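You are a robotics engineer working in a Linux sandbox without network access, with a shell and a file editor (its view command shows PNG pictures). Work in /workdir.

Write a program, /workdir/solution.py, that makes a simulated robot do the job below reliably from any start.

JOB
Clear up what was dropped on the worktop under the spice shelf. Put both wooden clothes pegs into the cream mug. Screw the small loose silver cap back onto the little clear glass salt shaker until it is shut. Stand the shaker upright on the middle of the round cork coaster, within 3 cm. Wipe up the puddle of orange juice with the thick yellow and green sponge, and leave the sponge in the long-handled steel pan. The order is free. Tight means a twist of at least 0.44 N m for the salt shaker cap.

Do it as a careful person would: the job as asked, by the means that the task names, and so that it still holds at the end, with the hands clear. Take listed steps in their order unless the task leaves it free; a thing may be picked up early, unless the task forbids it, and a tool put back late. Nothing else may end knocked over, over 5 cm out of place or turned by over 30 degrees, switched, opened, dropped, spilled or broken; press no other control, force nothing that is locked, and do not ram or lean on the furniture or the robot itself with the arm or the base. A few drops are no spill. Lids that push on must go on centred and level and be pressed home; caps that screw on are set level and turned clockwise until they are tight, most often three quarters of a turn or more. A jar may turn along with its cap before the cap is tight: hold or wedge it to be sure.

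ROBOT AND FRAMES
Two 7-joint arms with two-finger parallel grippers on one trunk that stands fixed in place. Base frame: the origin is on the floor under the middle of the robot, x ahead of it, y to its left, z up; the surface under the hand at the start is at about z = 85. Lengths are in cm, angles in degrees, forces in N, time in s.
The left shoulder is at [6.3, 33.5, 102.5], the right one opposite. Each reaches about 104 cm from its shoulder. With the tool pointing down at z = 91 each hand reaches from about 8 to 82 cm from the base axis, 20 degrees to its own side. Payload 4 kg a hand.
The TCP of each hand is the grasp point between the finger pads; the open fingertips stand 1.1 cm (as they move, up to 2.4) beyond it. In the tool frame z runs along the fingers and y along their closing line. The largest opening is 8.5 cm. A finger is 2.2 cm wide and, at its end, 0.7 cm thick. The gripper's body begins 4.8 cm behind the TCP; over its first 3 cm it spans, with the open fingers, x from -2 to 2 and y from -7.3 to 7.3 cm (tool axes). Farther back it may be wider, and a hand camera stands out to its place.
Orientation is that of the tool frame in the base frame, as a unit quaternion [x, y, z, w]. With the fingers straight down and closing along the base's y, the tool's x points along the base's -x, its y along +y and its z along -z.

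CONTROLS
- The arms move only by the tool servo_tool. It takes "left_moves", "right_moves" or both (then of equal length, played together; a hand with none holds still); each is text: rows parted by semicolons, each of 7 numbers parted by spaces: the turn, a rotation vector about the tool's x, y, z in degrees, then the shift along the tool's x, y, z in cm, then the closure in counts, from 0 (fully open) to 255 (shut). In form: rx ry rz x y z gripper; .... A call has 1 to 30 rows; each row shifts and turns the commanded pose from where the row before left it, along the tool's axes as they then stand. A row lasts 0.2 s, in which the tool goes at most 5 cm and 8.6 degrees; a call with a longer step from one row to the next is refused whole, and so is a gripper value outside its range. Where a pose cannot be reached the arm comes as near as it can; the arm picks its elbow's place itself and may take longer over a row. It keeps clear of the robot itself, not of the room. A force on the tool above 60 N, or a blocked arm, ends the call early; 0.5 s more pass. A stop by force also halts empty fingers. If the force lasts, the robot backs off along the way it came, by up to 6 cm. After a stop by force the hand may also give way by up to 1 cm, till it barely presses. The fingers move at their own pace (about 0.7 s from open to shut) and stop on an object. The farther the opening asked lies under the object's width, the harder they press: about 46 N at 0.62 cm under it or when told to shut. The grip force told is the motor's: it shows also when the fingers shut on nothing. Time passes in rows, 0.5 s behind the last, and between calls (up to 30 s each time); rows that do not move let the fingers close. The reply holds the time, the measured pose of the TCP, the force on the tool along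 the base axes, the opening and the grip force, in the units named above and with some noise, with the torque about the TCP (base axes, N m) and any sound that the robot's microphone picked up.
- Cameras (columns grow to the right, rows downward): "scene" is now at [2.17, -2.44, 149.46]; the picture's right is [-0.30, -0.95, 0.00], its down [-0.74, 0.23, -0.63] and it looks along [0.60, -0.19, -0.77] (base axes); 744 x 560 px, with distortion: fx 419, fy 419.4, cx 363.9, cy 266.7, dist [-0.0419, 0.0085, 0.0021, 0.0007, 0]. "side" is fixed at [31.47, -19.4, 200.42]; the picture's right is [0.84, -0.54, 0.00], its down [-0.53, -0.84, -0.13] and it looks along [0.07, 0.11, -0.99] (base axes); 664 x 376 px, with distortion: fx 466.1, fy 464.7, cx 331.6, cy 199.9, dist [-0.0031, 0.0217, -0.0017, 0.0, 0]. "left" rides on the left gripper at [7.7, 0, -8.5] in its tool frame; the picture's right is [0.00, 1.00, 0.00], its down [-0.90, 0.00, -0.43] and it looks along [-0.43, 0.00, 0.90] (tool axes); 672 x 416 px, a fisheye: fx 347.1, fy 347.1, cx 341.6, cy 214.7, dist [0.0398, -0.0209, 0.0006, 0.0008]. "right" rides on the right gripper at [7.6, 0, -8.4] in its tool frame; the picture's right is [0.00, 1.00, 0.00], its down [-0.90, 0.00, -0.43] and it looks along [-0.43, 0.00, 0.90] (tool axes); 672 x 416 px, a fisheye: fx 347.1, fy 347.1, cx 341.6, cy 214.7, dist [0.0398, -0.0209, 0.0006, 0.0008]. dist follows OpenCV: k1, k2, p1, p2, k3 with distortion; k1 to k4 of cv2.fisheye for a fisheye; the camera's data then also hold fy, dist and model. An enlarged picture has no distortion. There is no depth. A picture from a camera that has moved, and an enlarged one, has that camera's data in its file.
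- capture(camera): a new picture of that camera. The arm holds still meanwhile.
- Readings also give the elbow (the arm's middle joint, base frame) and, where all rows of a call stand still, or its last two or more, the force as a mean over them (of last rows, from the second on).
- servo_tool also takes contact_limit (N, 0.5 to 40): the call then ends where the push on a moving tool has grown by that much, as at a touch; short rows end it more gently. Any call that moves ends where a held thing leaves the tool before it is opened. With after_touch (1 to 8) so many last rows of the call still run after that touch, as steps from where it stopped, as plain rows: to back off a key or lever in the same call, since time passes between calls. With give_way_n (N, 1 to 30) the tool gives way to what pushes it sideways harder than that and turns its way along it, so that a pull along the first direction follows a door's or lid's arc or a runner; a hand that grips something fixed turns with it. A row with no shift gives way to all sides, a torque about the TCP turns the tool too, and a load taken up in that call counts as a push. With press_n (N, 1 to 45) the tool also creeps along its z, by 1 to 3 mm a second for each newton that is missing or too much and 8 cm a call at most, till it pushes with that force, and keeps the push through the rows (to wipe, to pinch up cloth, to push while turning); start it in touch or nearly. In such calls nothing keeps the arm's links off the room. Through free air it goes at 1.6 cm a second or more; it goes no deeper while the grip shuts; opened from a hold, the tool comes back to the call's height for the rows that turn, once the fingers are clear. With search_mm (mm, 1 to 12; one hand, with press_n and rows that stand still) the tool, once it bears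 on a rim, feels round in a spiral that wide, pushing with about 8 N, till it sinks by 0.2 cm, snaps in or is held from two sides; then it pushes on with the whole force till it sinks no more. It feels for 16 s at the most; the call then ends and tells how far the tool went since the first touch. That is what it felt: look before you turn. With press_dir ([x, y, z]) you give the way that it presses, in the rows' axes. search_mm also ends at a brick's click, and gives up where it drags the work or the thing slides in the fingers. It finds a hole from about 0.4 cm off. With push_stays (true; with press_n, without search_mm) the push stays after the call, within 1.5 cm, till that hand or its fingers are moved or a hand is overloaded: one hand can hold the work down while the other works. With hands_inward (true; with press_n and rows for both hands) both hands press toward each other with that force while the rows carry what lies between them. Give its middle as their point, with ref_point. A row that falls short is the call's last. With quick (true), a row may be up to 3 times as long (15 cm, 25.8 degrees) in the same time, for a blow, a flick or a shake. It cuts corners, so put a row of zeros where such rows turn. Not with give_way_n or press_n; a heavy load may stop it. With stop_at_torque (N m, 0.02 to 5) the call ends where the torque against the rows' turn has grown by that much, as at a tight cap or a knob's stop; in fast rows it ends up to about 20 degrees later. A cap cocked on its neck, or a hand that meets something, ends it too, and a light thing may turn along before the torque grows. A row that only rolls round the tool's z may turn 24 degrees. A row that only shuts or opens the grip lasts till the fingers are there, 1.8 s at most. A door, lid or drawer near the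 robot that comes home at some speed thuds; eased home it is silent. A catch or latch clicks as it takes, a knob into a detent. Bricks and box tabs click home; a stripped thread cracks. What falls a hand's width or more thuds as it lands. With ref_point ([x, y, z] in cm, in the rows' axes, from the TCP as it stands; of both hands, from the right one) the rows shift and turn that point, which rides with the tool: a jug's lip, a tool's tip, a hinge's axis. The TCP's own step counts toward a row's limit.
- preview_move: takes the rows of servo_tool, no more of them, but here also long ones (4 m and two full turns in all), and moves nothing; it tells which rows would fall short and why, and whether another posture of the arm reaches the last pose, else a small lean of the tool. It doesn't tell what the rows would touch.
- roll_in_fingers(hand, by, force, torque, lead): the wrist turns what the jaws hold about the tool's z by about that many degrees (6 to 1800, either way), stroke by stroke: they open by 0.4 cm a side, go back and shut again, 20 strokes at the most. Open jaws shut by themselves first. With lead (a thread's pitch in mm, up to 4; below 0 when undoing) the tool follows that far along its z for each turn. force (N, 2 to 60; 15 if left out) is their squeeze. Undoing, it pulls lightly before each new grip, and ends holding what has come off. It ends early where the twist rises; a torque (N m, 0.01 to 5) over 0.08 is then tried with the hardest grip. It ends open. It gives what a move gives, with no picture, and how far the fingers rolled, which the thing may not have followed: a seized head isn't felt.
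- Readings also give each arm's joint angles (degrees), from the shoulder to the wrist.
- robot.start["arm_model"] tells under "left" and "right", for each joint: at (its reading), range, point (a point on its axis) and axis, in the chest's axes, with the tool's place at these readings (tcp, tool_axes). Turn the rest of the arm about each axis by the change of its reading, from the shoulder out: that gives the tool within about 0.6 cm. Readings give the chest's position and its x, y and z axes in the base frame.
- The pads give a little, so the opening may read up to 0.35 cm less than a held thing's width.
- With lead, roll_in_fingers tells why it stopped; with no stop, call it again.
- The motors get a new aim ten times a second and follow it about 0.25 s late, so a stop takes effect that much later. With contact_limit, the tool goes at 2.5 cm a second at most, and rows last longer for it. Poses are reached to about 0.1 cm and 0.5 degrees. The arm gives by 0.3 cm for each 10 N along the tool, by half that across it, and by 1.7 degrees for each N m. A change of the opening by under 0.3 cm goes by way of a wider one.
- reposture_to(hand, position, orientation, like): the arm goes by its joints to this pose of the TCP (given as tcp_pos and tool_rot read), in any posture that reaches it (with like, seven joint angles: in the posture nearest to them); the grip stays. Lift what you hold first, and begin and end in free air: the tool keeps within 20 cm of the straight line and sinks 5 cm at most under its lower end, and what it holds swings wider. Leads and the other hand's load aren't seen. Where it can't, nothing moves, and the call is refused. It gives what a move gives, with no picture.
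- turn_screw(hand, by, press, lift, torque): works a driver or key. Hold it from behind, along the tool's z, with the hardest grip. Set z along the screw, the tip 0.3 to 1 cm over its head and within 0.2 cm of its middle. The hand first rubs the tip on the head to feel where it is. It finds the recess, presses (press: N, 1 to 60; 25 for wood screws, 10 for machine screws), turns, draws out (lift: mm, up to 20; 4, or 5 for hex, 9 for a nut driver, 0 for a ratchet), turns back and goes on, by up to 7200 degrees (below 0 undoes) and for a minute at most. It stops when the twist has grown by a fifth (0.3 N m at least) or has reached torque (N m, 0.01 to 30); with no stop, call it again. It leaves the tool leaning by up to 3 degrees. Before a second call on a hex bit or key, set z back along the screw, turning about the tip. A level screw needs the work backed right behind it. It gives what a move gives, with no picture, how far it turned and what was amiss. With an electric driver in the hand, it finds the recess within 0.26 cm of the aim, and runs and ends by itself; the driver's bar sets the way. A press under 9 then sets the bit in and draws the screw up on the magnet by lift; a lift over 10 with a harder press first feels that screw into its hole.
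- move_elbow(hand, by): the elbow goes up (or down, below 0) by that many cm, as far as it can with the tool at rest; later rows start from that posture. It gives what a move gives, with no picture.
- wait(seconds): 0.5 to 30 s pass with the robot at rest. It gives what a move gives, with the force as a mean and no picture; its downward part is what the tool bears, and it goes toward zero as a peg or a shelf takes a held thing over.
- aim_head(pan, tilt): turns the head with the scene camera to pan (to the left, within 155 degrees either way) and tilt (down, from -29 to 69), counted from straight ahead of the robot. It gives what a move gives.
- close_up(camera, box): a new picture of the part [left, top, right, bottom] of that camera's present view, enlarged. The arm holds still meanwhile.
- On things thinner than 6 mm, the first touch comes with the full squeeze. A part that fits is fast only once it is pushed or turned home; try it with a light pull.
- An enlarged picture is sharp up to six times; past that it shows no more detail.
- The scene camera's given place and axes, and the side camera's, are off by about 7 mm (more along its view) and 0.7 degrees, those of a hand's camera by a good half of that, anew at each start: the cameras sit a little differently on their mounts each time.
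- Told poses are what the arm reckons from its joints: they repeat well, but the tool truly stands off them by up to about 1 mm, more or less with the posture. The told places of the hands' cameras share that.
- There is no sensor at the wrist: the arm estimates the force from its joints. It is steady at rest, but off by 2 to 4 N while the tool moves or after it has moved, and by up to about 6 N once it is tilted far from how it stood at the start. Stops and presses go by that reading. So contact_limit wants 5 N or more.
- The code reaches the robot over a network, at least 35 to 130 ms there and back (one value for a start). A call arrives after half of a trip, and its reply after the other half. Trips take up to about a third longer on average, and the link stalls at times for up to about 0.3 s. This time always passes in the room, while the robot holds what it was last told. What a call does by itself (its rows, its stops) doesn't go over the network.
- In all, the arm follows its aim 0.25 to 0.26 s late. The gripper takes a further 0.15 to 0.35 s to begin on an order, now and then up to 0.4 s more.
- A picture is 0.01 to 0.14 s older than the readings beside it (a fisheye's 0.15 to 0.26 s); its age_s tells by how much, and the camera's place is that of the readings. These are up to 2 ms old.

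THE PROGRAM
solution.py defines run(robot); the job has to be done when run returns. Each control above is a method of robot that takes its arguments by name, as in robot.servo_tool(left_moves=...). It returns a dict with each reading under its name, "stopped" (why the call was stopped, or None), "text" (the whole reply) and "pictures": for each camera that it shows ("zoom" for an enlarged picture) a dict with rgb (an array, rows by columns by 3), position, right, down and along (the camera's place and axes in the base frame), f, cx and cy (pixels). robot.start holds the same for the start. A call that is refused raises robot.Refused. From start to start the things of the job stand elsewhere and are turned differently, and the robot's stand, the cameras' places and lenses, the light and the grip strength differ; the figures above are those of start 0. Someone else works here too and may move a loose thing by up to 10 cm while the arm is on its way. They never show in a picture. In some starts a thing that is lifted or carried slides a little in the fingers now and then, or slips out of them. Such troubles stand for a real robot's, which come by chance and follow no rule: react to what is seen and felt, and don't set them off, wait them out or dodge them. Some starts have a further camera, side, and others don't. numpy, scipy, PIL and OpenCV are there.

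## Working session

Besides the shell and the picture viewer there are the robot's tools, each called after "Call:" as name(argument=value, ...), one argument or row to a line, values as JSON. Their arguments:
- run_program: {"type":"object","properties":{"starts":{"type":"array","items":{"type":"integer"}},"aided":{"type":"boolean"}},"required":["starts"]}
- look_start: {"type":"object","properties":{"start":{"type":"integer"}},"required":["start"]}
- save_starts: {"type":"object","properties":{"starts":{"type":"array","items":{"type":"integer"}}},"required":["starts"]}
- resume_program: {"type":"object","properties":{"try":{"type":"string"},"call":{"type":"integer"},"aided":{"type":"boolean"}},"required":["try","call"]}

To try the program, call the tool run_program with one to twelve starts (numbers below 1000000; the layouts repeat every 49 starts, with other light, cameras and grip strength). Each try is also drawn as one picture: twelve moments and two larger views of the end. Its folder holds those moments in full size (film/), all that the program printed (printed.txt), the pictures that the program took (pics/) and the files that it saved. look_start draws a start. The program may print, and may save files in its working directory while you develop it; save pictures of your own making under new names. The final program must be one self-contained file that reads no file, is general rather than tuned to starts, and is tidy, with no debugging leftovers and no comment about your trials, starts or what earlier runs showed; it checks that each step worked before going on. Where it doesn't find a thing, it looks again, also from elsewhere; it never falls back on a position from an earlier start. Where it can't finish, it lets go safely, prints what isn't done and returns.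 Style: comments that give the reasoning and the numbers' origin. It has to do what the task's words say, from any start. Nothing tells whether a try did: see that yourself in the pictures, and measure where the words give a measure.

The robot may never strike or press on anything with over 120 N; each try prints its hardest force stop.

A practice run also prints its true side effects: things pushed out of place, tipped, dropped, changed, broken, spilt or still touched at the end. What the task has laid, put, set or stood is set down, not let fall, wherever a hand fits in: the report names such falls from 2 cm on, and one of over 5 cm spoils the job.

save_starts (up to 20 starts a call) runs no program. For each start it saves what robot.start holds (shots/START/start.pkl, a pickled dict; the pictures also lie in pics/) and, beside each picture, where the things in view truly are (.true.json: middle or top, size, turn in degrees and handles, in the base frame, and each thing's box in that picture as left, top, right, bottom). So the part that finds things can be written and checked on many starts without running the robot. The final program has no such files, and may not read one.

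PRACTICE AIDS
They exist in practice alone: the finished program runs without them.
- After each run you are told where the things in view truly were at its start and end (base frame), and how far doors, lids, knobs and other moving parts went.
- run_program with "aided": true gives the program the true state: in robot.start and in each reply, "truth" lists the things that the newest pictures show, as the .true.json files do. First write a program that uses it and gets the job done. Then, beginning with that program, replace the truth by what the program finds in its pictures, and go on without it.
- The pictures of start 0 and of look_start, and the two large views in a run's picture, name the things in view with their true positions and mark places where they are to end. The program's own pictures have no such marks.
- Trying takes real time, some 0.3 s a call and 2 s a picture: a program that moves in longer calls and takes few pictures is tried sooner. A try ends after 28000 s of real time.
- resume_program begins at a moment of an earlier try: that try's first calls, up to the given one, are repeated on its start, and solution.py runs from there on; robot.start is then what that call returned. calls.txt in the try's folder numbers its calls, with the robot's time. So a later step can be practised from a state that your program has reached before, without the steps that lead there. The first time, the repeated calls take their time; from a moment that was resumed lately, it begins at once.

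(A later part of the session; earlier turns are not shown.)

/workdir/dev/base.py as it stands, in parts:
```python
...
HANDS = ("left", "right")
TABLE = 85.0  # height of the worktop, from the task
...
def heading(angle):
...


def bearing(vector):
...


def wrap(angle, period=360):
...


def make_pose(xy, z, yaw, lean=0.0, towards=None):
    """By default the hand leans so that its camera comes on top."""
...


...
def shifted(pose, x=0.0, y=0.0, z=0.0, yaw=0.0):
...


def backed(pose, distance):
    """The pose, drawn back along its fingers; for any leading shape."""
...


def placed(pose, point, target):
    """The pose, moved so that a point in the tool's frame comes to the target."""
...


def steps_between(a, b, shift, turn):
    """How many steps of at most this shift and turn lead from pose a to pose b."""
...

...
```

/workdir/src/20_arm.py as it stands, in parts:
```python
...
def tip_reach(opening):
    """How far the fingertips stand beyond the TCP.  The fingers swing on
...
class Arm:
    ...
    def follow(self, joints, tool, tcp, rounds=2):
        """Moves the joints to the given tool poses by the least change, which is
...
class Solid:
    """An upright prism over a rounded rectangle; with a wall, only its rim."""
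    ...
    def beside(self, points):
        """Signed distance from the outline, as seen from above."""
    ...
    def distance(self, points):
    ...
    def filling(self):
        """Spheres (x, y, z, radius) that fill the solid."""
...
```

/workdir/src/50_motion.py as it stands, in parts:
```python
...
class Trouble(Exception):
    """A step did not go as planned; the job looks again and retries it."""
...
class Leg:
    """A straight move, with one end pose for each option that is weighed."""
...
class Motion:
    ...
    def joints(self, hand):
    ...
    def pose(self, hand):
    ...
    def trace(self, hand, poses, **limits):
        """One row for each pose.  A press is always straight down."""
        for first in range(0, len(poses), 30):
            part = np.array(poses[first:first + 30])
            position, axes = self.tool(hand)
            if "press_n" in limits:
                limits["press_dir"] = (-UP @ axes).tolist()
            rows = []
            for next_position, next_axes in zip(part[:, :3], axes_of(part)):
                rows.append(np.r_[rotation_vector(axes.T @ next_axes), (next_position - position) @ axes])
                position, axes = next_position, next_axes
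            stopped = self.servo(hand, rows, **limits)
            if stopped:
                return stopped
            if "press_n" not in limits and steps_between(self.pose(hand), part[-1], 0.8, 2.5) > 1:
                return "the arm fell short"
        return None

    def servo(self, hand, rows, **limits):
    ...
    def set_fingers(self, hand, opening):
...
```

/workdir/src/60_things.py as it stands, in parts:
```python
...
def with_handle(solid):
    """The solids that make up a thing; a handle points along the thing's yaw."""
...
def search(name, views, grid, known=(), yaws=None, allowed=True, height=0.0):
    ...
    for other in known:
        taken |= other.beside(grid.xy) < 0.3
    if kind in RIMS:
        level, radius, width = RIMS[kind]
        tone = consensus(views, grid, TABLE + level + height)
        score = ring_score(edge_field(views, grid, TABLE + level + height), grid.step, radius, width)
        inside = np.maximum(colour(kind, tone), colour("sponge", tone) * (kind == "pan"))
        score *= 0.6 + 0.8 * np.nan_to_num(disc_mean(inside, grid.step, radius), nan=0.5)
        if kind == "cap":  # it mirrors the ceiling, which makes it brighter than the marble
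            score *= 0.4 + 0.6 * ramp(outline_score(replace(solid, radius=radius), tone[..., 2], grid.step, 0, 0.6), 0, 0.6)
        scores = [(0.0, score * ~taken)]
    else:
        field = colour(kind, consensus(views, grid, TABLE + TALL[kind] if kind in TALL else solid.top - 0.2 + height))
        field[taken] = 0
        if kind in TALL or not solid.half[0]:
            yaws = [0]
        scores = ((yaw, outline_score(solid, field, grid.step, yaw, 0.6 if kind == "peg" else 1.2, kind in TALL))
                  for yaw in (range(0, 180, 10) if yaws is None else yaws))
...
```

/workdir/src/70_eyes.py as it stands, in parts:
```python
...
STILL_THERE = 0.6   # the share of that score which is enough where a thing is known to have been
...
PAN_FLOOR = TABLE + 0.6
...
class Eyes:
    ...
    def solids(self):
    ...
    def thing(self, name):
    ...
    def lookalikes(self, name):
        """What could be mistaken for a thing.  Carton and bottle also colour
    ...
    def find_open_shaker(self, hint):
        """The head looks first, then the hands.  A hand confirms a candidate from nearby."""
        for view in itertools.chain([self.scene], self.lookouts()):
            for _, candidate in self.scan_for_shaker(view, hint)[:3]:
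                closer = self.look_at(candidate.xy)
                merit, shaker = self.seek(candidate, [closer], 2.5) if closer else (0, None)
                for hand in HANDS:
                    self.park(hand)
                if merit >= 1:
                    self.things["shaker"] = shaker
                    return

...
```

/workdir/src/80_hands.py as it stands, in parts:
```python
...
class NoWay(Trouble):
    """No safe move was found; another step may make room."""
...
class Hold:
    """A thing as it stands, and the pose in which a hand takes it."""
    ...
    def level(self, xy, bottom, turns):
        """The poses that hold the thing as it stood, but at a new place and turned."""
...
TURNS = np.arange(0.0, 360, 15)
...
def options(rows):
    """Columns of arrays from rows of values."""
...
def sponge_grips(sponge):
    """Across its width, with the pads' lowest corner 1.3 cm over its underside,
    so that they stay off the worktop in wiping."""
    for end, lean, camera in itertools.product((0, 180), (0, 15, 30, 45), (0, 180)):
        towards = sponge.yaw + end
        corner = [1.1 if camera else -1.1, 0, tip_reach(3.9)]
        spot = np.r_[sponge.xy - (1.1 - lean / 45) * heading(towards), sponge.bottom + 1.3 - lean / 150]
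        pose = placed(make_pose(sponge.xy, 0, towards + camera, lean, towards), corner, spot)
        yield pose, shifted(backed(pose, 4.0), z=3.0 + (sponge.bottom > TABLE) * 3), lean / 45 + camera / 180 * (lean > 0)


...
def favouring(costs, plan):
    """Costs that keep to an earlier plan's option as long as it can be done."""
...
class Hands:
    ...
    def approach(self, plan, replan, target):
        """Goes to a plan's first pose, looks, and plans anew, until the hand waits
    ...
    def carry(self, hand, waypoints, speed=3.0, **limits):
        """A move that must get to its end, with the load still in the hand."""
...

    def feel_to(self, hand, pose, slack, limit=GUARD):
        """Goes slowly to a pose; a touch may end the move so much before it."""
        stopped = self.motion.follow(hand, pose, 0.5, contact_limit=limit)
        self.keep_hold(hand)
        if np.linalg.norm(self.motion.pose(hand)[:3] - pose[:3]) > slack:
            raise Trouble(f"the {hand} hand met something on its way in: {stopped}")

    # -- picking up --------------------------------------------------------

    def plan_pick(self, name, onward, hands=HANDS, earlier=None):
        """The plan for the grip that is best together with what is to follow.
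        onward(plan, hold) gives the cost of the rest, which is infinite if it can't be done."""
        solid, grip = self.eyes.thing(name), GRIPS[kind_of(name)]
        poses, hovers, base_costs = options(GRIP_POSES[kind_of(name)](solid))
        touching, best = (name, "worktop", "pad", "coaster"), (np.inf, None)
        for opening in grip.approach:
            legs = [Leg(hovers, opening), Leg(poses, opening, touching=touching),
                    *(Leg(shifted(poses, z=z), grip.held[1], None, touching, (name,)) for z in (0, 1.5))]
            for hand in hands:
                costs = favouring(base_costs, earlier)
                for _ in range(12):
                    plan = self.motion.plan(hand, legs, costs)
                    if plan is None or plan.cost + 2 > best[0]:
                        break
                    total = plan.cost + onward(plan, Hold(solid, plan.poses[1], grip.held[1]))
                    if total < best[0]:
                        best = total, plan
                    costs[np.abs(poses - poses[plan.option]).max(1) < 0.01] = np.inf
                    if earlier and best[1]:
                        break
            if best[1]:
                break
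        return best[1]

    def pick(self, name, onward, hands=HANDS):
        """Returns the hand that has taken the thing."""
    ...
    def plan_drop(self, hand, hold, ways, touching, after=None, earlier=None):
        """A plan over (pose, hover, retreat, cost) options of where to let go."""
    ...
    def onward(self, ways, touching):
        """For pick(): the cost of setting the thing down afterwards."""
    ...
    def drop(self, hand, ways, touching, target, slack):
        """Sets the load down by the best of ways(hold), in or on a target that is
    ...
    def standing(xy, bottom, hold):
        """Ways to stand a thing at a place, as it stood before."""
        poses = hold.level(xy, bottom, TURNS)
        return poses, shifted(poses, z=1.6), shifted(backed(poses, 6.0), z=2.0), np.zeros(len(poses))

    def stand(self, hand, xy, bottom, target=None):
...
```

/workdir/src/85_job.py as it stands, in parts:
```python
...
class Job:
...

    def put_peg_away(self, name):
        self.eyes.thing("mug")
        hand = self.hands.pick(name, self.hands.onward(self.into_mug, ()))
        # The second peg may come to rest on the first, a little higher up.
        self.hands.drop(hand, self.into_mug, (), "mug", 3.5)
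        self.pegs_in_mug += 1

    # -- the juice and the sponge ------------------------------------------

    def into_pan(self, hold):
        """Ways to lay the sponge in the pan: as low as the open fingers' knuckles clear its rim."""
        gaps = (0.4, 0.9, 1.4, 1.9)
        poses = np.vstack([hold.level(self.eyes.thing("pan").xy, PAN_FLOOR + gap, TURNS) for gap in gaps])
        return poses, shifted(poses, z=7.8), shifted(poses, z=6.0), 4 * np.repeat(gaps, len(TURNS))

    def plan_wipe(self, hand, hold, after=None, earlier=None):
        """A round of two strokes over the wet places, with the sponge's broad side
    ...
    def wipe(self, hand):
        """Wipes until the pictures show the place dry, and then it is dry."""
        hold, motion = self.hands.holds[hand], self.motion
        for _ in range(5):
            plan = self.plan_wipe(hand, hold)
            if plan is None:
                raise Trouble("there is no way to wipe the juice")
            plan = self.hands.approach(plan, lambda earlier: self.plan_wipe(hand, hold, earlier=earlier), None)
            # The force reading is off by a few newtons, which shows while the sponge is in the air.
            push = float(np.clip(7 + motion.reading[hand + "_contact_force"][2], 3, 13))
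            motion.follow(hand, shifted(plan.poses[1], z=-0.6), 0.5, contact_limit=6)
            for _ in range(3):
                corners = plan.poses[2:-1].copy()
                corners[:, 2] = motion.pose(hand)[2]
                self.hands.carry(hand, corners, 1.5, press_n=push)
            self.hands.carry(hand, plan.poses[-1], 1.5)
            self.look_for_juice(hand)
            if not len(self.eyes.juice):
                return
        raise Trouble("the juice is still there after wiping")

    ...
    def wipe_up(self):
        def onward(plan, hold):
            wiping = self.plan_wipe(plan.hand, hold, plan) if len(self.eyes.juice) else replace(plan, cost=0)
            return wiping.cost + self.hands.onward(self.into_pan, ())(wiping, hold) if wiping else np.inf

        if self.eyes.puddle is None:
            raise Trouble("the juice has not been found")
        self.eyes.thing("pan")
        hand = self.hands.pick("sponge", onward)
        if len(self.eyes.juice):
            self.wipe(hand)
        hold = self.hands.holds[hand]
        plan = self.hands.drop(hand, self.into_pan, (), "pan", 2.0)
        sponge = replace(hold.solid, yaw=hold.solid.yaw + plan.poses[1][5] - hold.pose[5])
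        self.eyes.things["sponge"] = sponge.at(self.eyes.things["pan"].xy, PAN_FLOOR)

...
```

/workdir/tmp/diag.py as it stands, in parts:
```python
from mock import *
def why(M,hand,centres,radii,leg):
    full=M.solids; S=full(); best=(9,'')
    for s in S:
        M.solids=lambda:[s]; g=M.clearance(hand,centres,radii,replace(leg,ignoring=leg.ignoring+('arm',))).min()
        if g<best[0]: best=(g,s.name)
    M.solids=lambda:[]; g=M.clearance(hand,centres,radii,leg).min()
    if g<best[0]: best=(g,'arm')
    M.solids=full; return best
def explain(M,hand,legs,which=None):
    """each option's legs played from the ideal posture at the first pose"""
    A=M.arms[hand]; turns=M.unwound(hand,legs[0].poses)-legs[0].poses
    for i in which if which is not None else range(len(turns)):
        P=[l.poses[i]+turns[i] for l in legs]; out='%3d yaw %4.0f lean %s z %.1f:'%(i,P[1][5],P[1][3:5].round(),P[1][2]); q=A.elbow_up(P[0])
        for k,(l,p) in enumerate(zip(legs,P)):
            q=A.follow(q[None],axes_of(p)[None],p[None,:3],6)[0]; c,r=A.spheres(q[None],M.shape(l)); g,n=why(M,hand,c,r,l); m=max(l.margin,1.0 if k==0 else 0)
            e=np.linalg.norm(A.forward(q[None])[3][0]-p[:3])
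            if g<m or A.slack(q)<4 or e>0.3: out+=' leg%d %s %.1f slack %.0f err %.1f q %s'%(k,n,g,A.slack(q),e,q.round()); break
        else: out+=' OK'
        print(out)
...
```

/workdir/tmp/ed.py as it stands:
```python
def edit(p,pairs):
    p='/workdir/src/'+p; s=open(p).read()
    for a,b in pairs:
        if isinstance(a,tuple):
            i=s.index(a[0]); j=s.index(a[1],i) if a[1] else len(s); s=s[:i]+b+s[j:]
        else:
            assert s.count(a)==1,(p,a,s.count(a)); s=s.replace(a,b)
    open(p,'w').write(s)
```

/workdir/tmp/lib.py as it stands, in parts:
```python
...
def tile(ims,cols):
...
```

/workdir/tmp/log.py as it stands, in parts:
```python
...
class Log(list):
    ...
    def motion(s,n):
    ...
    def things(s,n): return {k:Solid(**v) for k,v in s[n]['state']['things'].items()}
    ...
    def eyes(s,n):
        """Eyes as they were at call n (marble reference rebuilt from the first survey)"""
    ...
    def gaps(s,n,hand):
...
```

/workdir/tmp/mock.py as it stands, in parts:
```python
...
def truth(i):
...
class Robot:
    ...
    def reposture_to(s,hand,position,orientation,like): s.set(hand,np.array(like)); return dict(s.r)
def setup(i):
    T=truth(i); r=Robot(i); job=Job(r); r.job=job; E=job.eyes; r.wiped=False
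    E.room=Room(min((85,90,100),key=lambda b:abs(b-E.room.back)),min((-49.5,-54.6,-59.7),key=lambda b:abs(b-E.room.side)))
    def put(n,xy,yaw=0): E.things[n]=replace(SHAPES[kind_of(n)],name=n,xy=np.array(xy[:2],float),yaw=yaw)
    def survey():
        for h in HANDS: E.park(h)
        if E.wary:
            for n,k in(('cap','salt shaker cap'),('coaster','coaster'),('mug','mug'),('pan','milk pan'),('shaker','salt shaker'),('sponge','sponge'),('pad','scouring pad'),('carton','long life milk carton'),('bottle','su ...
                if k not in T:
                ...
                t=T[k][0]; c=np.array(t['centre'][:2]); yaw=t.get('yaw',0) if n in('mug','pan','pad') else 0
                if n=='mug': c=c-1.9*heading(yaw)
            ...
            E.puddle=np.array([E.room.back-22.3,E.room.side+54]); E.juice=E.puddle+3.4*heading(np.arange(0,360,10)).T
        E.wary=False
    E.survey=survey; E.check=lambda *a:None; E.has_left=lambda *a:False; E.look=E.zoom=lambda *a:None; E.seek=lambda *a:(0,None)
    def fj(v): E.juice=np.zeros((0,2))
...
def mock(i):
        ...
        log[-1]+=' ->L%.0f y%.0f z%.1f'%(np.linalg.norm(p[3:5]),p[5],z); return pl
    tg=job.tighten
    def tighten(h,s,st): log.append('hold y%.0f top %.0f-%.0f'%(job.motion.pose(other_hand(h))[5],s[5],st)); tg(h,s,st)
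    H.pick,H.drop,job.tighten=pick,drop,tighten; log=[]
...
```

View /workdir/tmp/o.png

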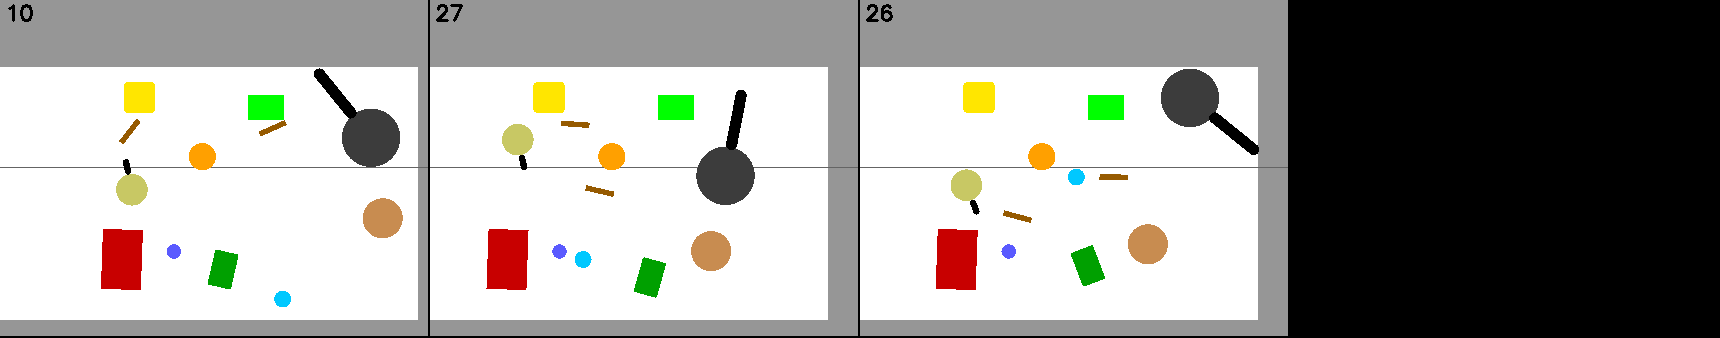

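```bash
cd /workdir/tmp; export OMP_NUM_THREADS=1; python3 - <<'E'
from ed import edit
edit('50_motion.py',[('''            if "press_n" not in limits and steps_between(self.pose(hand), part[-1], 0.8, 2.5) > 1:
                return "the arm fell short"
        return None
''','''            miss = 0 if "press_n" in limits else steps_between(self.pose(hand), part[-1], 0.8, 2.5)
            # An arm that began under load springs back by up to a centimetre, which one more row makes up.
            if miss > 2.5 or (miss > 1 and (len(poses) == 1 or self.trace(hand, part[-1:], **limits))):
                return "the arm fell short"
        return None
''')])
edit('60_things.py',[('''# it mirrors the ceiling, which makes it brighter than the marble
            score *= 0.4 + 0.6 *''','''# it mirrors the ceiling, which makes it brighter than all but the palest veins
            score *= 0.6 + 0.4 *''')])
edit('70_eyes.py',[('''                if merit >= 1:
                    self.things["shaker"] = shaker
''','''                # A grainy camera shows the glass faintly, but two views don't agree on a place by chance.
                if merit >= 1 or (merit >= STILL_THERE and np.linalg.norm(shaker.xy - candidate.xy) < 0.5):
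                    self.things["shaker"] = shaker
''')])
E
python3 - <<'E'
from mock import *
for i in range(30):
    T=truth(i); job,r=setup(i); R=job.eyes.room
    o=[]
    for k in ('long life milk carton','sunflower oil bottle','lid'):
        for t in T.get(k,[]): o.append('%s %s y%s'%(k[:4],np.array(t['centre'])-[R.back,0,0],t.get('yaw')))
    print(i,R,' | '.join(o))
E
```

```text
0 Room(back=85, side=-54.6) lid [ -7.5 -17.7 105.1] y-90.0
1 Room(back=90, side=-54.6) lid [ -7.5  15.  111.7] y-90.0 | lid [-14.2 -14.  105.1] y-90.0
2 Room(back=85, side=-54.6) 
3 Room(back=85, side=-54.6) lid [-15.2 -14.  105.1] y-90.0
4 Room(back=90, side=-54.6) 
5 Room(back=85, side=-54.6) lid [ -7.5  15.  111.7] y-90.0
6 Room(back=90, side=-54.6) lid [ -7.5  15.  111.7] y-90.0
7 Room(back=85, side=-54.6) lid [-11.7 -14.  105.1] y-90.0 | lid [ -7.5  15.  111.7] y-90.0
8 Room(back=85, side=-54.6) long [-13.2 -14.   95.1] y-90.0 | lid [-13.2 -14.  105.1] y-90.0 | lid [ -7.5  15.  111.7] y-90.0
9 Room(back=85, side=-59.7) lid [ -7.5 -22.4 105.1] y-90.0
10 Room(back=85, side=-59.7) sunf [-7.5 10.  98.6] y-90.0 | lid [ -7.5  10.  111.7] y-90.0
11 Room(back=85, side=-54.6) lid [ -7.5 -11.3 105.1] y-90.0
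12 Room(back=85, side=-59.7) long [-14.1 -19.   95.1] y-90.0 | lid [-14.1 -19.  105.1] y-90.0
13 Room(back=85, side=-54.6) lid [ -7.5  15.  111.7] y-90.0
14 Room(back=85, side=-59.7) 
15 Room(back=85, side=-49.5) long [-14.7  -9.   95.1] y-90.0 | lid [-14.7  -9.  105.1] y-90.0 | lid [ -7.5  20.  111.7] y-90.0
16 Room(back=90, side=-59.7) 
17 Room(back=85, side=-54.6) lid [ -7.5  15.  111.7] y-90.0
18 Room(back=85, side=-59.7) sunf [-7.5 10.  98.6] y-90.0
19 Room(back=90, side=-59.7) lid [-11.9 -19.  105.1] y-90.0
20 Room(back=85, side=-49.5) long [-12.1  -9.   95.1] y-90.0 | lid [-12.1  -9.  105.1] y-90.0 | lid [ -7.5  20.  111.7] y-90.0
21 Room(back=85, side=-59.7) lid [ -7.5  10.  111.7] y-90.0 | lid [-12.6 -19.  105.1] y-90.0
22 Room(back=85, side=-59.7) lid [-14.  -19.  105.1] y-90.0 | lid [ -7.5  10.  111.7] y-90.0
23 Room(back=85, side=-59.7) lid [-15.3  13.  143.4] y-92.0
24 Room(back=90, side=-54.6) lid [-11.2 -14.  105.1] y-90.0
25 Room(back=100, side=-59.7) 
26 Room(back=85, side=-54.6) 
27 Room(back=85, side=-54.6) 
28 Room(back=85, side=-54.6) lid [ -7.5 -16.7 105.1] y-90.0
29 Room(back=85, side=-54.6) lid [ -7.5  15.  111.7] y-90.0 | lid [-14.3 -14.  105.1] y-90.0
```

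```bash
cd /workdir/tmp; export OMP_NUM_THREADS=1; python3 - <<'E'
from mock import *
for i in range(30):
    job,r=setup(i); E=job.eyes; E.survey(); R=E.room
    o=[]
    for k in ('peg 1','peg 2','mug','pan','sponge','shaker','coaster'):
        t=E.things[k]; o.append('%s %3.0f %3.0f'%(k[:3],R.back-t.xy[0],t.xy[1]-R.side)+(' %4.0f'%wrap(t.yaw,180) if k[:2] in('pe','sp') else ''))
    print('%2d %3d'%(i,R.back),' | '.join(o))
E
```

```text
 0  85 peg  58  63  -77 | peg  34  62   57 | mug  25  73 | pan  26  31 | spo  50  34  -14 | sha  53  44 | coa  48   9
 1  90 peg  35  50  -43 | peg  60  43   61 | mug  21  76 | pan  16  27 | spo  32  32  -61 | sha  46  65 | coa  46  10
 2  85 peg  30  72  -35 | peg  28  45  -14 | mug  16  85 | pan  23  26 | spo  57  24   21 | sha  53  51 | coa  50  10
 3  85 peg  49  57  -46 | peg  36  32  -65 | mug  29  75 | pan  23  25 | spo  50  45  -77 | sha  60  58 | coa  49  25
 4  90 peg  32  62  -80 | peg  36  59   73 | mug  36  75 | pan  22  13 | spo  38  35  -12 | sha  44  65 | coa  57  26
 5  85 peg  32  49  -10 | peg  30  38   -4 | mug  25  68 | pan  26  12 | spo  53  45    5 | sha  59  56 | coa  46  32
 6  90 peg  38  67    4 | peg  45  33   -3 | mug  21  71 | pan  24  34 | spo  42  38   -4 | sha  55  50 | coa  51  12
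 7  85 peg  44  56   -6 | peg  55  58   77 | mug  26  78 | pan  29  20 | spo  54  45  -56 | sha  44  62 | coa  52  32
 8  85 peg  26  80  -58 | peg  49  59    2 | mug  28  67 | pan  26  19 | spo  55  42   52 | sha  40  63 | coa  57  19
 9  85 peg  53  59  -80 | peg  51  51   62 | mug  31  84 | pan  23  33 | spo  47  37   73 | sha  44  54 | coa  54  16
10  85 peg  16  72  -38 | peg  15  36  -66 | mug  31  72 | pan  18  12 | spo  50  49  -13 | sha  58  34 | coa  38   9
11  85 peg  24  65   34 | peg  54  41   11 | mug  15  83 | pan  21  37 | spo  37  57   67 | sha  46  45 | coa  50  10
12  85 peg  26  74   62 | peg  60  32  -49 | mug  36  63 | pan  28  21 | spo  45  23   32 | sha  59  42 | coa  34  42
13  85 peg  21  44  -35 | peg  50  36  -40 | mug  22  84 | pan  21  30 | spo  44  49   -3 | sha  53  60 | coa  44   7
14  85 peg  39  56  -43 | peg  47  56   82 | mug  28  81 | pan  28  23 | spo  53  43  -21 | sha  56  59 | coa  46  13
15  85 peg  39  62   19 | peg  47  31   29 | mug  29  78 | pan  28  34 | spo  50  44  -86 | sha  38  50 | coa  53  21
16  90 peg  39  62   71 | peg  17  43   32 | mug  22  73 | pan  26  18 | spo  38  43  -76 | sha  30  37 | coa  51  41
17  85 peg  45  67   56 | peg  33  60   77 | mug  23  82 | pan  31  18 | spo  40  49   53 | sha  50  49 | coa  53   9
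18  85 peg  36  56   55 | peg  52  46  -80 | mug  24  75 | pan  13  16 | spo  56  28  -43 | sha  54  56 | coa  56   6
19  90 peg  32  77   55 | peg  58  49   -2 | mug  19  85 | pan  27  22 | spo  47  42   89 | sha  48  54 | coa  54  26
20  85 peg  24  62    1 | peg  44  51   40 | mug  35  80 | pan  22  26 | spo  52  39   83 | sha  34  59 | coa  54   9
21  85 peg  21  66  -55 | peg  32  60  -36 | mug  36  76 | pan  26  34 | spo  53  40   -3 | sha  59  65 | coa  46  16
22  85 peg  29  46  -43 | peg  23  37    2 | mug  43  56 | pan  24  23 | spo  51  43   10 | sha  53  30 | coa  49  14
23  85 peg  46  57  -71 | peg  46  27  -90 | mug  26  77 | pan  25  22 | spo  50  45  -71 | sha  57  67 | coa  51  11
24  90 peg  57  48   -3 | peg  33  49   21 | mug  29  74 | pan  18  21 | spo  35  40  -10 | sha  54  58 | coa  51  24
25 100 peg  40  60   62 | peg  50  31   -2 | mug  22  83 | pan  27  22 | spo  56  56  -24 | sha  38  45 | coa  52  22
26  85 peg  37  60   75 | peg  27  36   89 | mug  29  73 | pan   8  17 | spo  50  42   21 | sha  27  45 | coa  44  28
27  85 peg  14  63   86 | peg  31  57   77 | mug  18  78 | pan  27  26 | spo  52  44  -16 | sha  48  61 | coa  46  29
28  85 peg  43  43  -49 | peg  48  57    3 | mug  24  76 | pan  26  41 | spo  55  28   40 | sha  59  61 | coa  48  14
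29  85 peg  32  48   87 | peg  36  44   67 | mug  40  85 | pan  28  12 | spo  52  43   13 | sha  34  58 | coa  48  16
```

```bash
cd /workdir/tmp; export OMP_NUM_THREADS=1; python3 - <<'E'
s=open('diag.py').read()
s=s.replace(s[s.index('def why'):s.index('def explain')],'''def why(M,hand,centres,radii,leg):
    g=M.gaps(hand,centres,radii,leg).min(1); k=g.argmin(); return g[k],([s.name for s in M.solids()]+['arm'])[k]
''')
open('diag.py','w').write(s)
E
cat > d3.py <<'E'
from diag import *
i=int(sys.argv[1]); job,r=setup(i); E=job.eyes; M=job.motion; E.survey(); H=job.hands
for k in ('shaker','peg 1','peg 2','cap'): del E.things[k]
sp=E.things['sponge']; poses,hovers,costs=options(sponge_grips(sp))
for k in range(0,8):
    hold=Hold(sp,poses[k],4.5); ways=job.into_pan(hold); print('grip',poses[k].round())
    P,Hv,Rt,c=ways; legs=[Leg(Hv,hold.width,hold.load,("worktop",),('sponge',)),Leg(P,hold.width,hold.load,(),('sponge',)),Leg(P,8.2,None,(),('sponge',)),Leg(Rt,8.2,None,(),('sponge',))]
    idx=[j for j in range(len(P)) if abs(wrap(bearing(P[j][3:5])))<16 and j//24 in(0,3)] if np.linalg.norm(poses[k][3:5])>1 else [0]
    explain(M,'right',legs,idx)
E
python3 d3.py 26
```

```text
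grip [  35.  -12.   89.   -0.   -0. -159.]
  0 yaw -159 lean [0. 0.] z 89.6: leg0 brackets -4.0 slack 6 err 3.4 q [  -4.   63.    1.   18.   -1.  100. -155.]
grip [ 35. -12.  89.  -0.  -0.  21.]
  0 yaw   21 lean [0. 0.] z 89.6: leg0 brackets -4.0 slack 5 err 3.3 q [ -4.  63.   1.  17.  -1. 101.  25.]
grip [  36.  -12.   89.  -14.   -5. -159.]
 10 yaw   -9 lean [15. -2.] z 89.7: leg0 shelf -2.2 slack 33 err 0.0 q [-3. 49.  0. 45.  2. 71. -6.]
 11 yaw    6 lean [15.  2.] z 89.7: leg0 shelf -2.2 slack 33 err 0.0 q [-5. 50.  0. 45. -3. 71. 12.]
 82 yaw   -9 lean [15. -2.] z 91.2: leg0 shelf -3.4 slack 31 err 0.0 q [-3. 49.  0. 43.  2. 73. -6.]
 83 yaw    6 lean [15.  2.] z 91.2: leg0 shelf -3.4 slack 30 err 0.0 q [-5. 49.  0. 42. -3. 74. 11.]
grip [ 36. -12.  89. -14.  -5.  21.]
 10 yaw  171 lean [15. -2.] z 89.7: leg0 shelf -2.2 slack 1 err 0.0 q [ -3.  49.  -0.  45.   2.  71. 174.]
 11 yaw -174 lean [15.  2.] z 89.7: leg0 shelf -2.2 slack 7 err 0.0 q [  -5.   50.    0.   45.   -3.   71. -168.]
 82 yaw  171 lean [15. -2.] z 91.2: leg0 shelf -3.4 slack 1 err 0.0 q [ -3.  49.  -0.  43.   2.  73. 174.]
 83 yaw -174 lean [15.  2.] z 91.2: leg0 shelf -3.4 slack 6 err 0.0 q [  -5.   49.    0.   42.   -3.   73. -169.]
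grip [  36.  -12.   89.  -28.  -11. -159.]
 10 yaw   -9 lean [30. -5.] z 89.6: leg0 shelf 0.9 slack 60 err 0.0 q [ -2.  38.   0.  72.   5.  39. -10.]
 11 yaw    6 lean [30.  3.] z 89.6: leg0 shelf 0.9 slack 60 err 0.0 q [ -7.  39.   0.  72. -10.  40.  18.]
 82 yaw   -9 lean [30. -5.] z 91.1: leg0 shelf -0.0 slack 59 err 0.0 q [ -2.  38.   0.  71.   5.  42. -10.]
 83 yaw    6 lean [30.  3.] z 91.1: leg0 shelf -0.0 slack 58 err 0.0 q [-7. 38.  0. 70. -9. 43. 18.]
grip [ 36. -12.  89. -28. -11.  21.]
 10 yaw  171 lean [30. -5.] z 89.6: leg0 shelf 0.9 slack 5 err 0.0 q [ -2.  38.  -0.  72.   5.  39. 170.]
 11 yaw -174 lean [30.  3.] z 89.6: leg0 shelf 1.0 slack 13 err 0.0 q [  -7.   39.    0.   72.  -10.   40. -162.]
 82 yaw  171 lean [30. -5.] z 91.1: leg0 shelf -0.0 slack 5 err 0.0 q [ -2.  38.  -0.  71.   5.  42. 170.]
 83 yaw -174 lean [30.  3.] z 91.1: leg0 shelf -0.0 slack 13 err 0.0 q [  -7.   38.    0.   70.   -9.   43. -162.]
grip [  36.  -12.   88.  -42.  -16. -159.]
 10 yaw   -9 lean [44. -7.] z 89.4: leg1 handle -0.6 slack 48 err 0.0 q [  6.  41.  12.  97.  35.  -2. -45.]
 11 yaw    6 lean [45.  5.] z 89.4: leg1 handle -1.8 slack 50 err 0.0 q [-19.  43. -18.  95. -24.  -0.  41.]
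 82 yaw   -9 lean [44. -7.] z 90.9: leg1 handle -0.6 slack 49 err 0.0 q [  5.  39.  10.  96.  29.   0. -38.]
 83 yaw    6 lean [45.  5.] z 90.9: leg1 handle -1.3 slack 50 err 0.0 q [-18.  41. -16.  95. -31.   2.  47.]
grip [ 36. -12.  88. -42. -16.  21.]
 10 yaw  171 lean [44. -7.] z 89.4: leg1 handle -0.6 slack 42 err 0.0 q [  7.  41.  12.  97.  37.  -2. 133.]
 11 yaw -174 lean [45.  5.] z 89.4: leg1 handle -1.8 slack 50 err 0.0 q [ -20.   43.  -18.   95.  -50.   -1. -113.]
 82 yaw  171 lean [44. -7.] z 90.9: leg1 handle -0.6 slack 35 err 0.0 q [  5.  39.  10.  96.  31.   0. 140.]
 83 yaw -174 lean [45.  5.] z 90.9: leg1 handle -1.3 slack 50 err 0.0 q [ -18.   41.  -15.   95.  -44.    2. -121.]
```

```bash
cd /workdir/tmp; export OMP_NUM_THREADS=1; python3 - <<'E'
from ed import edit
edit('80_hands.py',[('itertools.product((0, 180), (0, 15, 30, 45), (0, 180)):\n        towards = sponge','itertools.product((0, 180), (0, 15, 28, 37, 45), (0, 180)):\n        towards = sponge'),
('for _ in range(12):\n                    plan = self.motion.plan','for _ in range(16):\n                    plan = self.motion.plan'),
('''        """Ways to stand a thing at a place, as it stood before."""
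        poses = hold.level(xy, bottom, TURNS)
        return poses, shifted(poses, z=1.6), shifted(backed(poses, 6.0), z=2.0), np.zeros(len(poses))
''','''        """Ways to stand a thing at a place, as it stood before and turned as little as may be."""
        poses = hold.level(xy, bottom, TURNS)
        return poses, shifted(poses, z=1.6), shifted(backed(poses, 6.0), z=2.0), np.abs(wrap(TURNS)) / 180
'''),
('''    # -- picking up ------''','''    def bear_down(self, hand, pose):
        """Sinks until the hand touches, at most 0.6 cm below a pose.  Returns the reading
        that means a push of 7 N, for it is off by a few newtons, as shows in the air."""
        push = float(np.clip(7 + self.motion.reading[hand + "_contact_force"][2], 3, 13))
        self.motion.follow(hand, shifted(pose, z=-0.6), 0.5, contact_limit=6)
        return push

    def rub(self, hand, waypoints, push, speed):
        """Goes along the worktop with a steady push."""
        waypoints = np.array(waypoints)
        waypoints[:, 2] = self.motion.pose(hand)[2]
        self.carry(hand, waypoints, speed, press_n=push)

    # -- picking up ------''')])
edit('85_job.py',[(('    def put_peg_away','    # -- the juice'),'''    def plan_drawing(self, name, hands=HANDS, earlier=None):
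        """The shut fingertips come down on a peg's middle from any side, and draw it along
        a free line to where it is furthest from tall things."""
        peg = self.eyes.thing(name)
        others = [solid for solid in self.eyes.solids() + self.eyes.lookalikes(name) if solid.name not in (name, "worktop")]
        shifts = np.array([length * heading(angle) for length in (5, 9, 13) for angle in TURNS])
        trail = peg.filling()[:, :3] + np.linspace(0, 1, 14)[:, None, None, None] * np.c_[shifts, 0 * shifts[:, 0]][:, None]
        gaps = np.array([replace(solid, top=solid.top + 1).distance(trail).min(2) for solid in others])
        free = (gaps >= np.minimum(gaps[:, :1] - 0.05, 1.5)).all((0, 1))
        room = np.min([solid.distance(trail[-1]).min(1) for solid in others if solid.top > TABLE + 2], 0)
        worth = np.where(free, np.minimum(room, 10) - np.linalg.norm(shifts, axis=1) / 10, -np.inf)
        rows = []
        for best, towards, lean, camera in itertools.product(np.argsort(-worth)[:8], TURNS, (15, 30, 45), (0, 180)):
            edge = [1.1 if camera else -1.1, 0, tip_reach(0)]
            pose = placed(make_pose(peg.xy, 0, towards + camera, lean, towards), edge, np.r_[peg.xy, peg.top])
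            rows.append((pose, shifted(pose, *shifts[best]), camera / 180 - worth[best]))
        starts, ends, costs = options(rows)
        legs = [Leg(poses, 0.0, None, (name,)) for poses in (shifted(backed(starts, 4.0), z=2.0), starts, ends, shifted(ends, z=3.0))]
        plans = [self.motion.plan(hand, legs, favouring(costs, earlier)) for hand in hands]
        return min(filter(None, plans), key=lambda plan: plan.cost, default=None)

    def draw_out(self, name):
        """Rubber holds wood better than the polished worktop does, so the peg follows the fingertips."""
        plan = self.plan_drawing(name)
        if plan is None:
            raise NoWay(f"no hand gets to the {name}")
        hand = plan.hand
        self.motion.set_fingers(hand, 0.1)
        plan = self.hands.approach(plan, partial(self.plan_drawing, name, [hand]), name)
        self.hands.rub(hand, plan.poses[2:3], self.hands.bear_down(hand, plan.poses[1]), 0.6)
        self.hands.carry(hand, plan.poses[-1], 1.0)

    def put_peg_away(self, name):
        self.eyes.thing("mug")
        try:
            hand = self.hands.pick(name, self.hands.onward(self.into_mug, ()))
        except NoWay:
            self.draw_out(name)
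            raise Trouble(f"the {name} could not be taken where it lay, and has been drawn into the open") from None
        # The second peg may come to rest on the first, a little higher up.
        self.hands.drop(hand, self.into_mug, (), "mug", 3.5)
        self.pegs_in_mug += 1

'''),
('''        gaps = (0.4, 0.9, 1.4, 1.9)
        poses = np.vstack([hold.level(self.eyes.thing("pan").xy, PAN_FLOOR + gap, TURNS) for gap in gaps])
        return poses, shifted(poses, z=7.8), shifted(poses, z=6.0), 4 * np.repeat(gaps, len(TURNS))
''','''        pan, gaps = self.eyes.thing("pan"), (0.4, 0.9, 1.4, 1.9)
        poses = np.vstack([hold.level(pan.xy, PAN_FLOOR + gap, TURNS) for gap in gaps])
        hovers = np.tile(hold.level(pan.xy, pan.top + 1.5, TURNS), (len(gaps), 1))
        return poses, hovers, shifted(hovers, z=-1.5), 4 * np.repeat(gaps, len(TURNS))
'''),
(('            # The force reading is off by','            self.hands.carry(hand, plan.poses[-1], 1.5)'),'''            push = self.hands.bear_down(hand, plan.poses[1])
            for _ in range(3):
                self.hands.rub(hand, plan.poses[2:-1], push, 1.5)
'''),
('hold, motion = self.hands.holds[hand], self.motion\n        for _ in range(5):','hold = self.hands.holds[hand]\n        for _ in range(5):'),
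])
s=open('mock.py').read()
s=s.replace("def setup(i):\n    T=truth(i); r=Robot(i);","""def scatter(E,seed):
    g=np.random.default_rng(seed); R=E.room; T=E.things; old=dict(T)
    for k in ('mug','pan','peg 1','peg 2','sponge','shaker','coaster','carton'): del T[k]
    juice=Solid('j',E.puddle,86,radius=3.4,bottom=85)
    for k,(d0,d1,y0,y1) in dict(carton=(7.5,15,37,43),pan=(8,31,11,41),mug=(14,43,56,86),coaster=(34,57,6,42),sponge=(32,57,23,57),shaker=(26,60,30,67),**{'peg 1':(13,60,27,80),'peg 2':(13,60,27,80)}).items():
        for n in range(10000):
            t=replace(old[k],xy=np.array([R.back-g.uniform(d0,d1),R.side+g.uniform(y0,y1)]),yaw=0 if k=='carton' else g.uniform(-180,180))
            P=np.vstack([replace(p,wall=0,top=88,bottom=85).filling() for p in with_handle(t)])
            if all((o.beside(P)-P[:,3]).min()>(0.3 if 'wall' in o.name else 2.0) for o in [p for x in T.values() for p in with_handle(x)]+[juice]+R.solids()[:2]): break
        T[k]=t
def setup(i):
    seed=i; i%=30 if i<100 else 25
    T=truth(i); r=Robot(i);""")
s=s.replace("        E.wary=False\n    E.survey","            if seed>=100: scatter(E,seed)\n        E.wary=False\n    E.survey")
s=s.replace("    tg=job.tighten\n","""    tg=job.tighten; rb=H.rub
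    def rub(h,w,push,sp):
        if h not in H.holds:
            p=job.motion.pose(h); t=min((t for t in job.eyes.things.values() if 'peg' in t.name),key=lambda t:t.beside(p)); t.xy=t.xy+w[0][:2]-p[:2]; log.append('drag %s %s L%.0f y%.0f'%(h[0],(w[0][:2]-p[:2]).round(),np.linalg.norm(p[3:5]),p[5]))
        rb(h,w,push,sp)
    H.rub=rub
""")
open('mock.py','w').write(s)
E
(python3 mock.py 10 26 > a.txt 2>&1 & python3 mock.py 27 > b.txt 2>&1; wait); cat a.txt b.txt
```

```text
10 [] 322s/108s drag l [-3. 13.] L30 y-75 | !!('Trouble: the peg 1 could not be taken where it lay, and has been drawn into the open.',) | drag r [-9.  0.] L45 y-45 | !!('Trouble: the peg 2 could not be taken where it lay, and has been drawn into the open.',) | sponge r L28 y167 ->L28 y-28 z87.5 | cap r L0 y-75 | hold y-150 top -100-40 | shaker l L60 y-105 ->L60 y-90 z85.6 | peg 1 l L45 y-38 ->L15 y-120 z86.7 | peg 2 r L45 y-66 ->L15 y-105 z86.7
26 ['wipe up the juice and leave the sponge in the pan'] 239s/227s peg 1 r L45 y75 ->L15 y195 z86.7 | peg 2 r L45 y89 ->L15 y195 z86.7 | !!('Trouble: no hand has a way to take the sponge.',) | shaker l L40 y-75 ->L40 y-75 z85.0 | cap r L0 y75 | hold y30 top 60-60 | shaker r L40 y-60 ->L40 y-75 z85.6 | !!('Trouble: no hand has a way to take the sponge.',) | !!('Trouble: no hand has a way to take the sponge.',) | !!('Trouble: no hand has a way to take the sponge.',) | !!('Trouble: no hand has a way to take the sponge.',)
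27 [] 297s/77s drag l [-13.  -0.] L45 y-0 | !!('Trouble: the peg 1 could not be taken where it lay, and has been drawn into the open.',) | peg 2 r L45 y77 ->L45 y195 z88.7 | sponge r L15 y-16 ->L15 y-16 z86.5 | cap l L0 y75 | hold y105 top 125-40 | shaker r L40 y90 ->L40 y135 z85.6 | peg 1 l L30 y-94 ->L30 y-165 z87.5
```

```bash
cd /workdir/tmp; export OMP_NUM_THREADS=1; cat > d3.py <<'E'
from diag import *
i=int(sys.argv[1]); job,r=setup(i); E=job.eyes; M=job.motion; E.survey(); H=job.hands
for k in ('shaker','peg 1','peg 2','cap'): del E.things[k]
sp=E.things['sponge']; poses,hovers,costs=options(sponge_grips(sp))
for k in (4,6,8):
    hold=Hold(sp,poses[k],4.5); ways=job.into_pan(hold); print('grip',poses[k].round())
    P,Hv,Rt,c=ways; legs=[Leg(Hv,hold.width,hold.load,("worktop",),('sponge',)),Leg(P,hold.width,hold.load,(),('sponge',)),Leg(P,8.2,None,(),('sponge',)),Leg(Rt,8.2,None,(),('sponge',))]
    idx=[j for j in range(len(P)) if abs(wrap(bearing(P[j][3:5])))<45 and j//24 in(0,3)] if np.linalg.norm(poses[k][3:5])>1 else [0]
    explain(M,'right',legs,idx)
    print('plan from park', H.plan_drop('right',hold,ways,()) is not None, job.plan_wipe('right',hold) is not None)
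def onward(plan,hold):
    w=job.plan_wipe(plan.hand,hold,plan); d=H.onward(job.into_pan,())(w,hold) if w else None
    print(plan.hand,plan.poses[1].round(),w and w.poses[-1].round(),w and w.joints.round(),d); return np.inf
H.plan_pick('sponge',onward,['right'])
E
python3 d3.py 26
```

```text
grip [  36.  -12.   89.  -26.  -10. -159.]
  8 yaw  -39 lean [ 22. -18.] z 89.6: leg0 shelf -0.5 slack 48 err 0.0 q [  5.  44.   0.  60.  23.  57. -53.]
  9 yaw  -24 lean [ 26. -11.] z 89.6: leg0 shelf -0.3 slack 54 err 0.0 q [  1.  41.   0.  66.  16.  48. -34.]
 10 yaw   -9 lean [28. -4.] z 89.6: leg0 shelf 0.1 slack 57 err 0.0 q [-2. 40.  0. 69.  5. 43. -9.]
 11 yaw    6 lean [28.  3.] z 89.6: leg0 shelf 0.2 slack 57 err 0.0 q [-6. 40.  0. 69. -8. 44. 17.]
 12 yaw   21 lean [26. 10.] z 89.6: leg0 shelf -0.1 slack 53 err 0.0 q [-10.  42.   0.  65. -18.  50.  40.]
 13 yaw   36 lean [23. 16.] z 89.6: leg0 shelf -0.4 slack 46 err 0.0 q [-13.  46.   0.  58. -24.  60.  58.]
 80 yaw  -39 lean [ 22. -18.] z 91.1: leg0 shelf -0.5 slack 48 err 0.0 q [  5.  44.   0.  60.  23.  57. -53.]
 81 yaw  -24 lean [ 26. -11.] z 91.1: leg0 shelf -0.3 slack 54 err 0.0 q [  1.  41.   0.  66.  16.  48. -34.]
 82 yaw   -9 lean [28. -4.] z 91.1: leg0 shelf 0.1 slack 57 err 0.0 q [-2. 40.  0. 69.  5. 43. -9.]
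 83 yaw    6 lean [28.  3.] z 91.1: leg0 shelf 0.2 slack 57 err 0.0 q [-6. 40.  0. 69. -8. 44. 17.]
 84 yaw   21 lean [26. 10.] z 91.1: leg0 shelf -0.1 slack 53 err 0.0 q [-10.  42.   0.  65. -18.  50.  40.]
 85 yaw   36 lean [23. 16.] z 91.1: leg0 shelf -0.4 slack 46 err 0.0 q [-13.  46.   0.  58. -24.  60.  58.]
plan from park False True
grip [  36.  -12.   89.  -35.  -13. -159.]
  8 yaw  -39 lean [ 29. -23.] z 89.5: leg1 pan 0.1 slack 65 err 0.0 q [ 10.  46.   4.  77.  41.  37. -76.]
  9 yaw  -24 lean [ 34. -15.] z 89.5: leg1 pan 0.1 slack 61 err 0.0 q [  7.  43.   5.  84.  34.  23. -56.]
 10 yaw   -9 lean [37. -6.] z 89.5: leg1 handle -0.9 slack 57 err 0.0 q [ -0.  41.   2.  88.  12.  15. -18.]
 11 yaw    6 lean [37.  4.] z 89.5: leg1 handle -1.1 slack 58 err 0.0 q [-10.  42.  -4.  87. -19.  16.  30.]
 12 yaw   21 lean [35. 13.] z 89.5: leg1 handle -0.9 slack 63 err 0.0 q [-15.  44.  -5.  82. -37.  27.  63.]
 13 yaw   36 lean [30. 22.] z 89.5: leg0 wall -0.2 slack 56 err 0.0 q [-16.  43.  -0.  68. -38.  51.  72.]
 80 yaw  -39 lean [ 29. -23.] z 91.0: leg2 pan -0.0 slack 64 err 0.0 q [  9.  45.   3.  76.  40.  39. -74.]
 81 yaw  -24 lean [ 34. -15.] z 91.0: leg2 handle -1.0 slack 62 err 0.0 q [  6.  42.   4.  83.  33.  25. -54.]
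 82 yaw   -9 lean [37. -6.] z 91.0: leg1 handle -0.5 slack 58 err 0.0 q [ -1.  40.   2.  87.  11.  17. -17.]
 83 yaw    6 lean [37.  4.] z 91.0: leg1 handle -0.7 slack 59 err 0.0 q [ -9.  41.  -3.  86. -19.  18.  29.]
 84 yaw   21 lean [35. 13.] z 91.0: leg2 handle -0.3 slack 64 err 0.0 q [-15.  43.  -4.  81. -36.  29.  61.]
 85 yaw   36 lean [30. 22.] z 91.0: leg0 wall -0.2 slack 56 err 0.0 q [-16.  43.  -0.  68. -38.  51.  72.]
plan from park False True
grip [  36.  -12.   88.  -42.  -16. -159.]
  8 yaw  -39 lean [ 35. -28.] z 89.4: leg1 pan -0.2 slack 61 err 0.0 q [ 13.  46.   5.  84.  61.  33. -97.]
  9 yaw  -24 lean [ 41. -18.] z 89.4: leg1 pan -0.2 slack 53 err 0.0 q [ 14.  43.  14.  92.  66.  13. -92.]
 10 yaw   -9 lean [44. -7.] z 89.4: leg1 handle -0.6 slack 48 err 0.0 q [  6.  41.  12.  97.  35.  -2. -45.]
 11 yaw    6 lean [45.  5.] z 89.4: leg1 handle -1.8 slack 50 err 0.0 q [-19.  43. -18.  95. -23.  -0.  40.]
 12 yaw   21 lean [42. 16.] z 89.4: leg1 handle -1.7 slack 55 err 0.0 q [-21.  44. -11.  90. -65.  19.  94.]
 13 yaw   36 lean [36. 26.] z 89.4: leg0 wall -2.2 slack 64 err 0.0 q [-19.  42.  -0.  76. -53.  46.  88.]
 80 yaw  -39 lean [ 35. -28.] z 90.9: leg1 pan -0.1 slack 62 err 0.0 q [ 13.  45.   4.  83.  59.  35. -95.]
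 81 yaw  -24 lean [ 41. -18.] z 90.9: leg1 pan -0.1 slack 53 err 0.0 q [ 12.  41.  10.  92.  63.  16. -88.]
 82 yaw   -9 lean [44. -7.] z 90.9: leg1 handle -0.6 slack 49 err 0.0 q [  5.  39.  10.  96.  35.   1. -44.]
 83 yaw    6 lean [45.  5.] z 90.9: leg1 handle -1.3 slack 50 err 0.0 q [-19.  41. -16.  95. -23.   2.  39.]
 84 yaw   21 lean [42. 16.] z 90.9: leg1 handle -0.5 slack 56 err 0.0 q [-20.  43.  -9.  89. -63.  21.  91.]
 85 yaw   36 lean [36. 26.] z 90.9: leg0 wall -2.2 slack 64 err 0.0 q [-19.  42.  -0.  76. -53.  46.  88.]
plan from park False True
right [ 35. -12.  89.   0.   0.  21.] [61.  4. 93.  0.  0. 36.] [32. 56. -8. 40.  7. 85. -1.] inf
right [ 35. -12.  89.  14.   5.  21.] [58.  2. 93.  6. 14. 66.] [ 14.  44. -29.  71.  14.  57.  25.] inf
right [ 36. -12.  89. -14.  -5.  21.] [ 60.  -5.  93.  14.  -6. 156.] [ 19.  44. -29.  72.  37.  66. 101.] inf
right [ 35. -12.  89.   0.   0. 201.] [ 63.   4.  93.   0.   0. 186.] [ 31.  62. -12.  27.  10.  91. 150.] inf
right [ 35. -12.  89.   0.   0. 201.] [ 63.   4.  93.   0.   0. 186.] [ 31.  62. -12.  27.  10.  91. 150.] inf
right [ 36. -12.  89. -26. -10.  21.] [ 59.  -4.  93.  26. -11. 156.] [ 28.  40. -22.  82.  48.  59.  86.] inf
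right [ 36. -12.  89. -14.  -5. 201.] [65. -5. 93. 12.  9. 36.] [ 32.  42.  16.  71. -17.  55.  23.] inf
right [ 36. -12.  89. -26. -10. 201.] [66. -5. 93. 18. 22. 51.] [ 18.  38.  -0.  82. -24.  38.  48.] inf
right [ 36. -12.  89. -35. -13.  21.] [  65.   -5.   93.   23.   29. -129.] [ 26.  36.  16.  92. -60.  35. -99.] inf
right [ 36. -12.  89. -35. -13. 201.] [65. -5. 93. 23. 29. 51.] [  9.  37. -11.  91. -34.  25.  63.] inf
right [ 35. -12.  89.  14.   5. 201.] [ 64.   4.  93.  15.  -2. 171.] [ 37.  51.  -2.  52.  13.  68. 129.] inf
right [ 35. -12.  89.   0.   0.  21.] [61.  4. 93.  0.  0. 36.] [32. 56. -8. 40.  7. 85. -1.] inf
right [ 35. -12.  89.  14.   5.  21.] [58.  2. 93.  6. 14. 66.] [ 14.  44. -29.  71.  14.  57.  25.] inf
right [ 36. -12.  89. -14.  -5.  21.] [ 60.  -5.  93.  14.  -6. 156.] [ 19.  44. -29.  72.  37.  66. 101.] inf
right [ 35. -12.  89.   0.   0. 201.] [ 63.   4.  93.   0.   0. 186.] [ 31.  62. -12.  27.  10.  91. 150.] inf
right [ 35. -12.  89.   0.   0. 201.] [ 63.   4.  93.   0.   0. 186.] [ 31.  62. -12.  27.  10.  91. 150.] inf
right [ 36. -12.  89. -26. -10.  21.] [ 59.  -4.  93.  26. -11. 156.] [ 28.  40. -22.  82.  48.  59.  86.] inf
right [ 36. -12.  89. -14.  -5. 201.] [65. -5. 93. 12.  9. 36.] [ 32.  42.  16.  71. -17.  55.  23.] inf
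right [ 36. -12.  89. -26. -10. 201.] [66. -5. 93. 18. 22. 51.] [ 18.  38.  -0.  82. -24.  38.  48.] inf
right [ 36. -12.  89. -35. -13.  21.] [  65.   -5.   93.   23.   29. -129.] [ 26.  36.  16.  92. -60.  35. -99.] inf
right [ 36. -12.  89. -35. -13. 201.] [65. -5. 93. 23. 29. 51.] [  9.  37. -11.  91. -34.  25.  63.] inf
right [ 35. -12.  89.  14.   5. 201.] [ 64.   4.  93.  15.  -2. 171.] [ 37.  51.  -2.  52.  13.  68. 129.] inf
```

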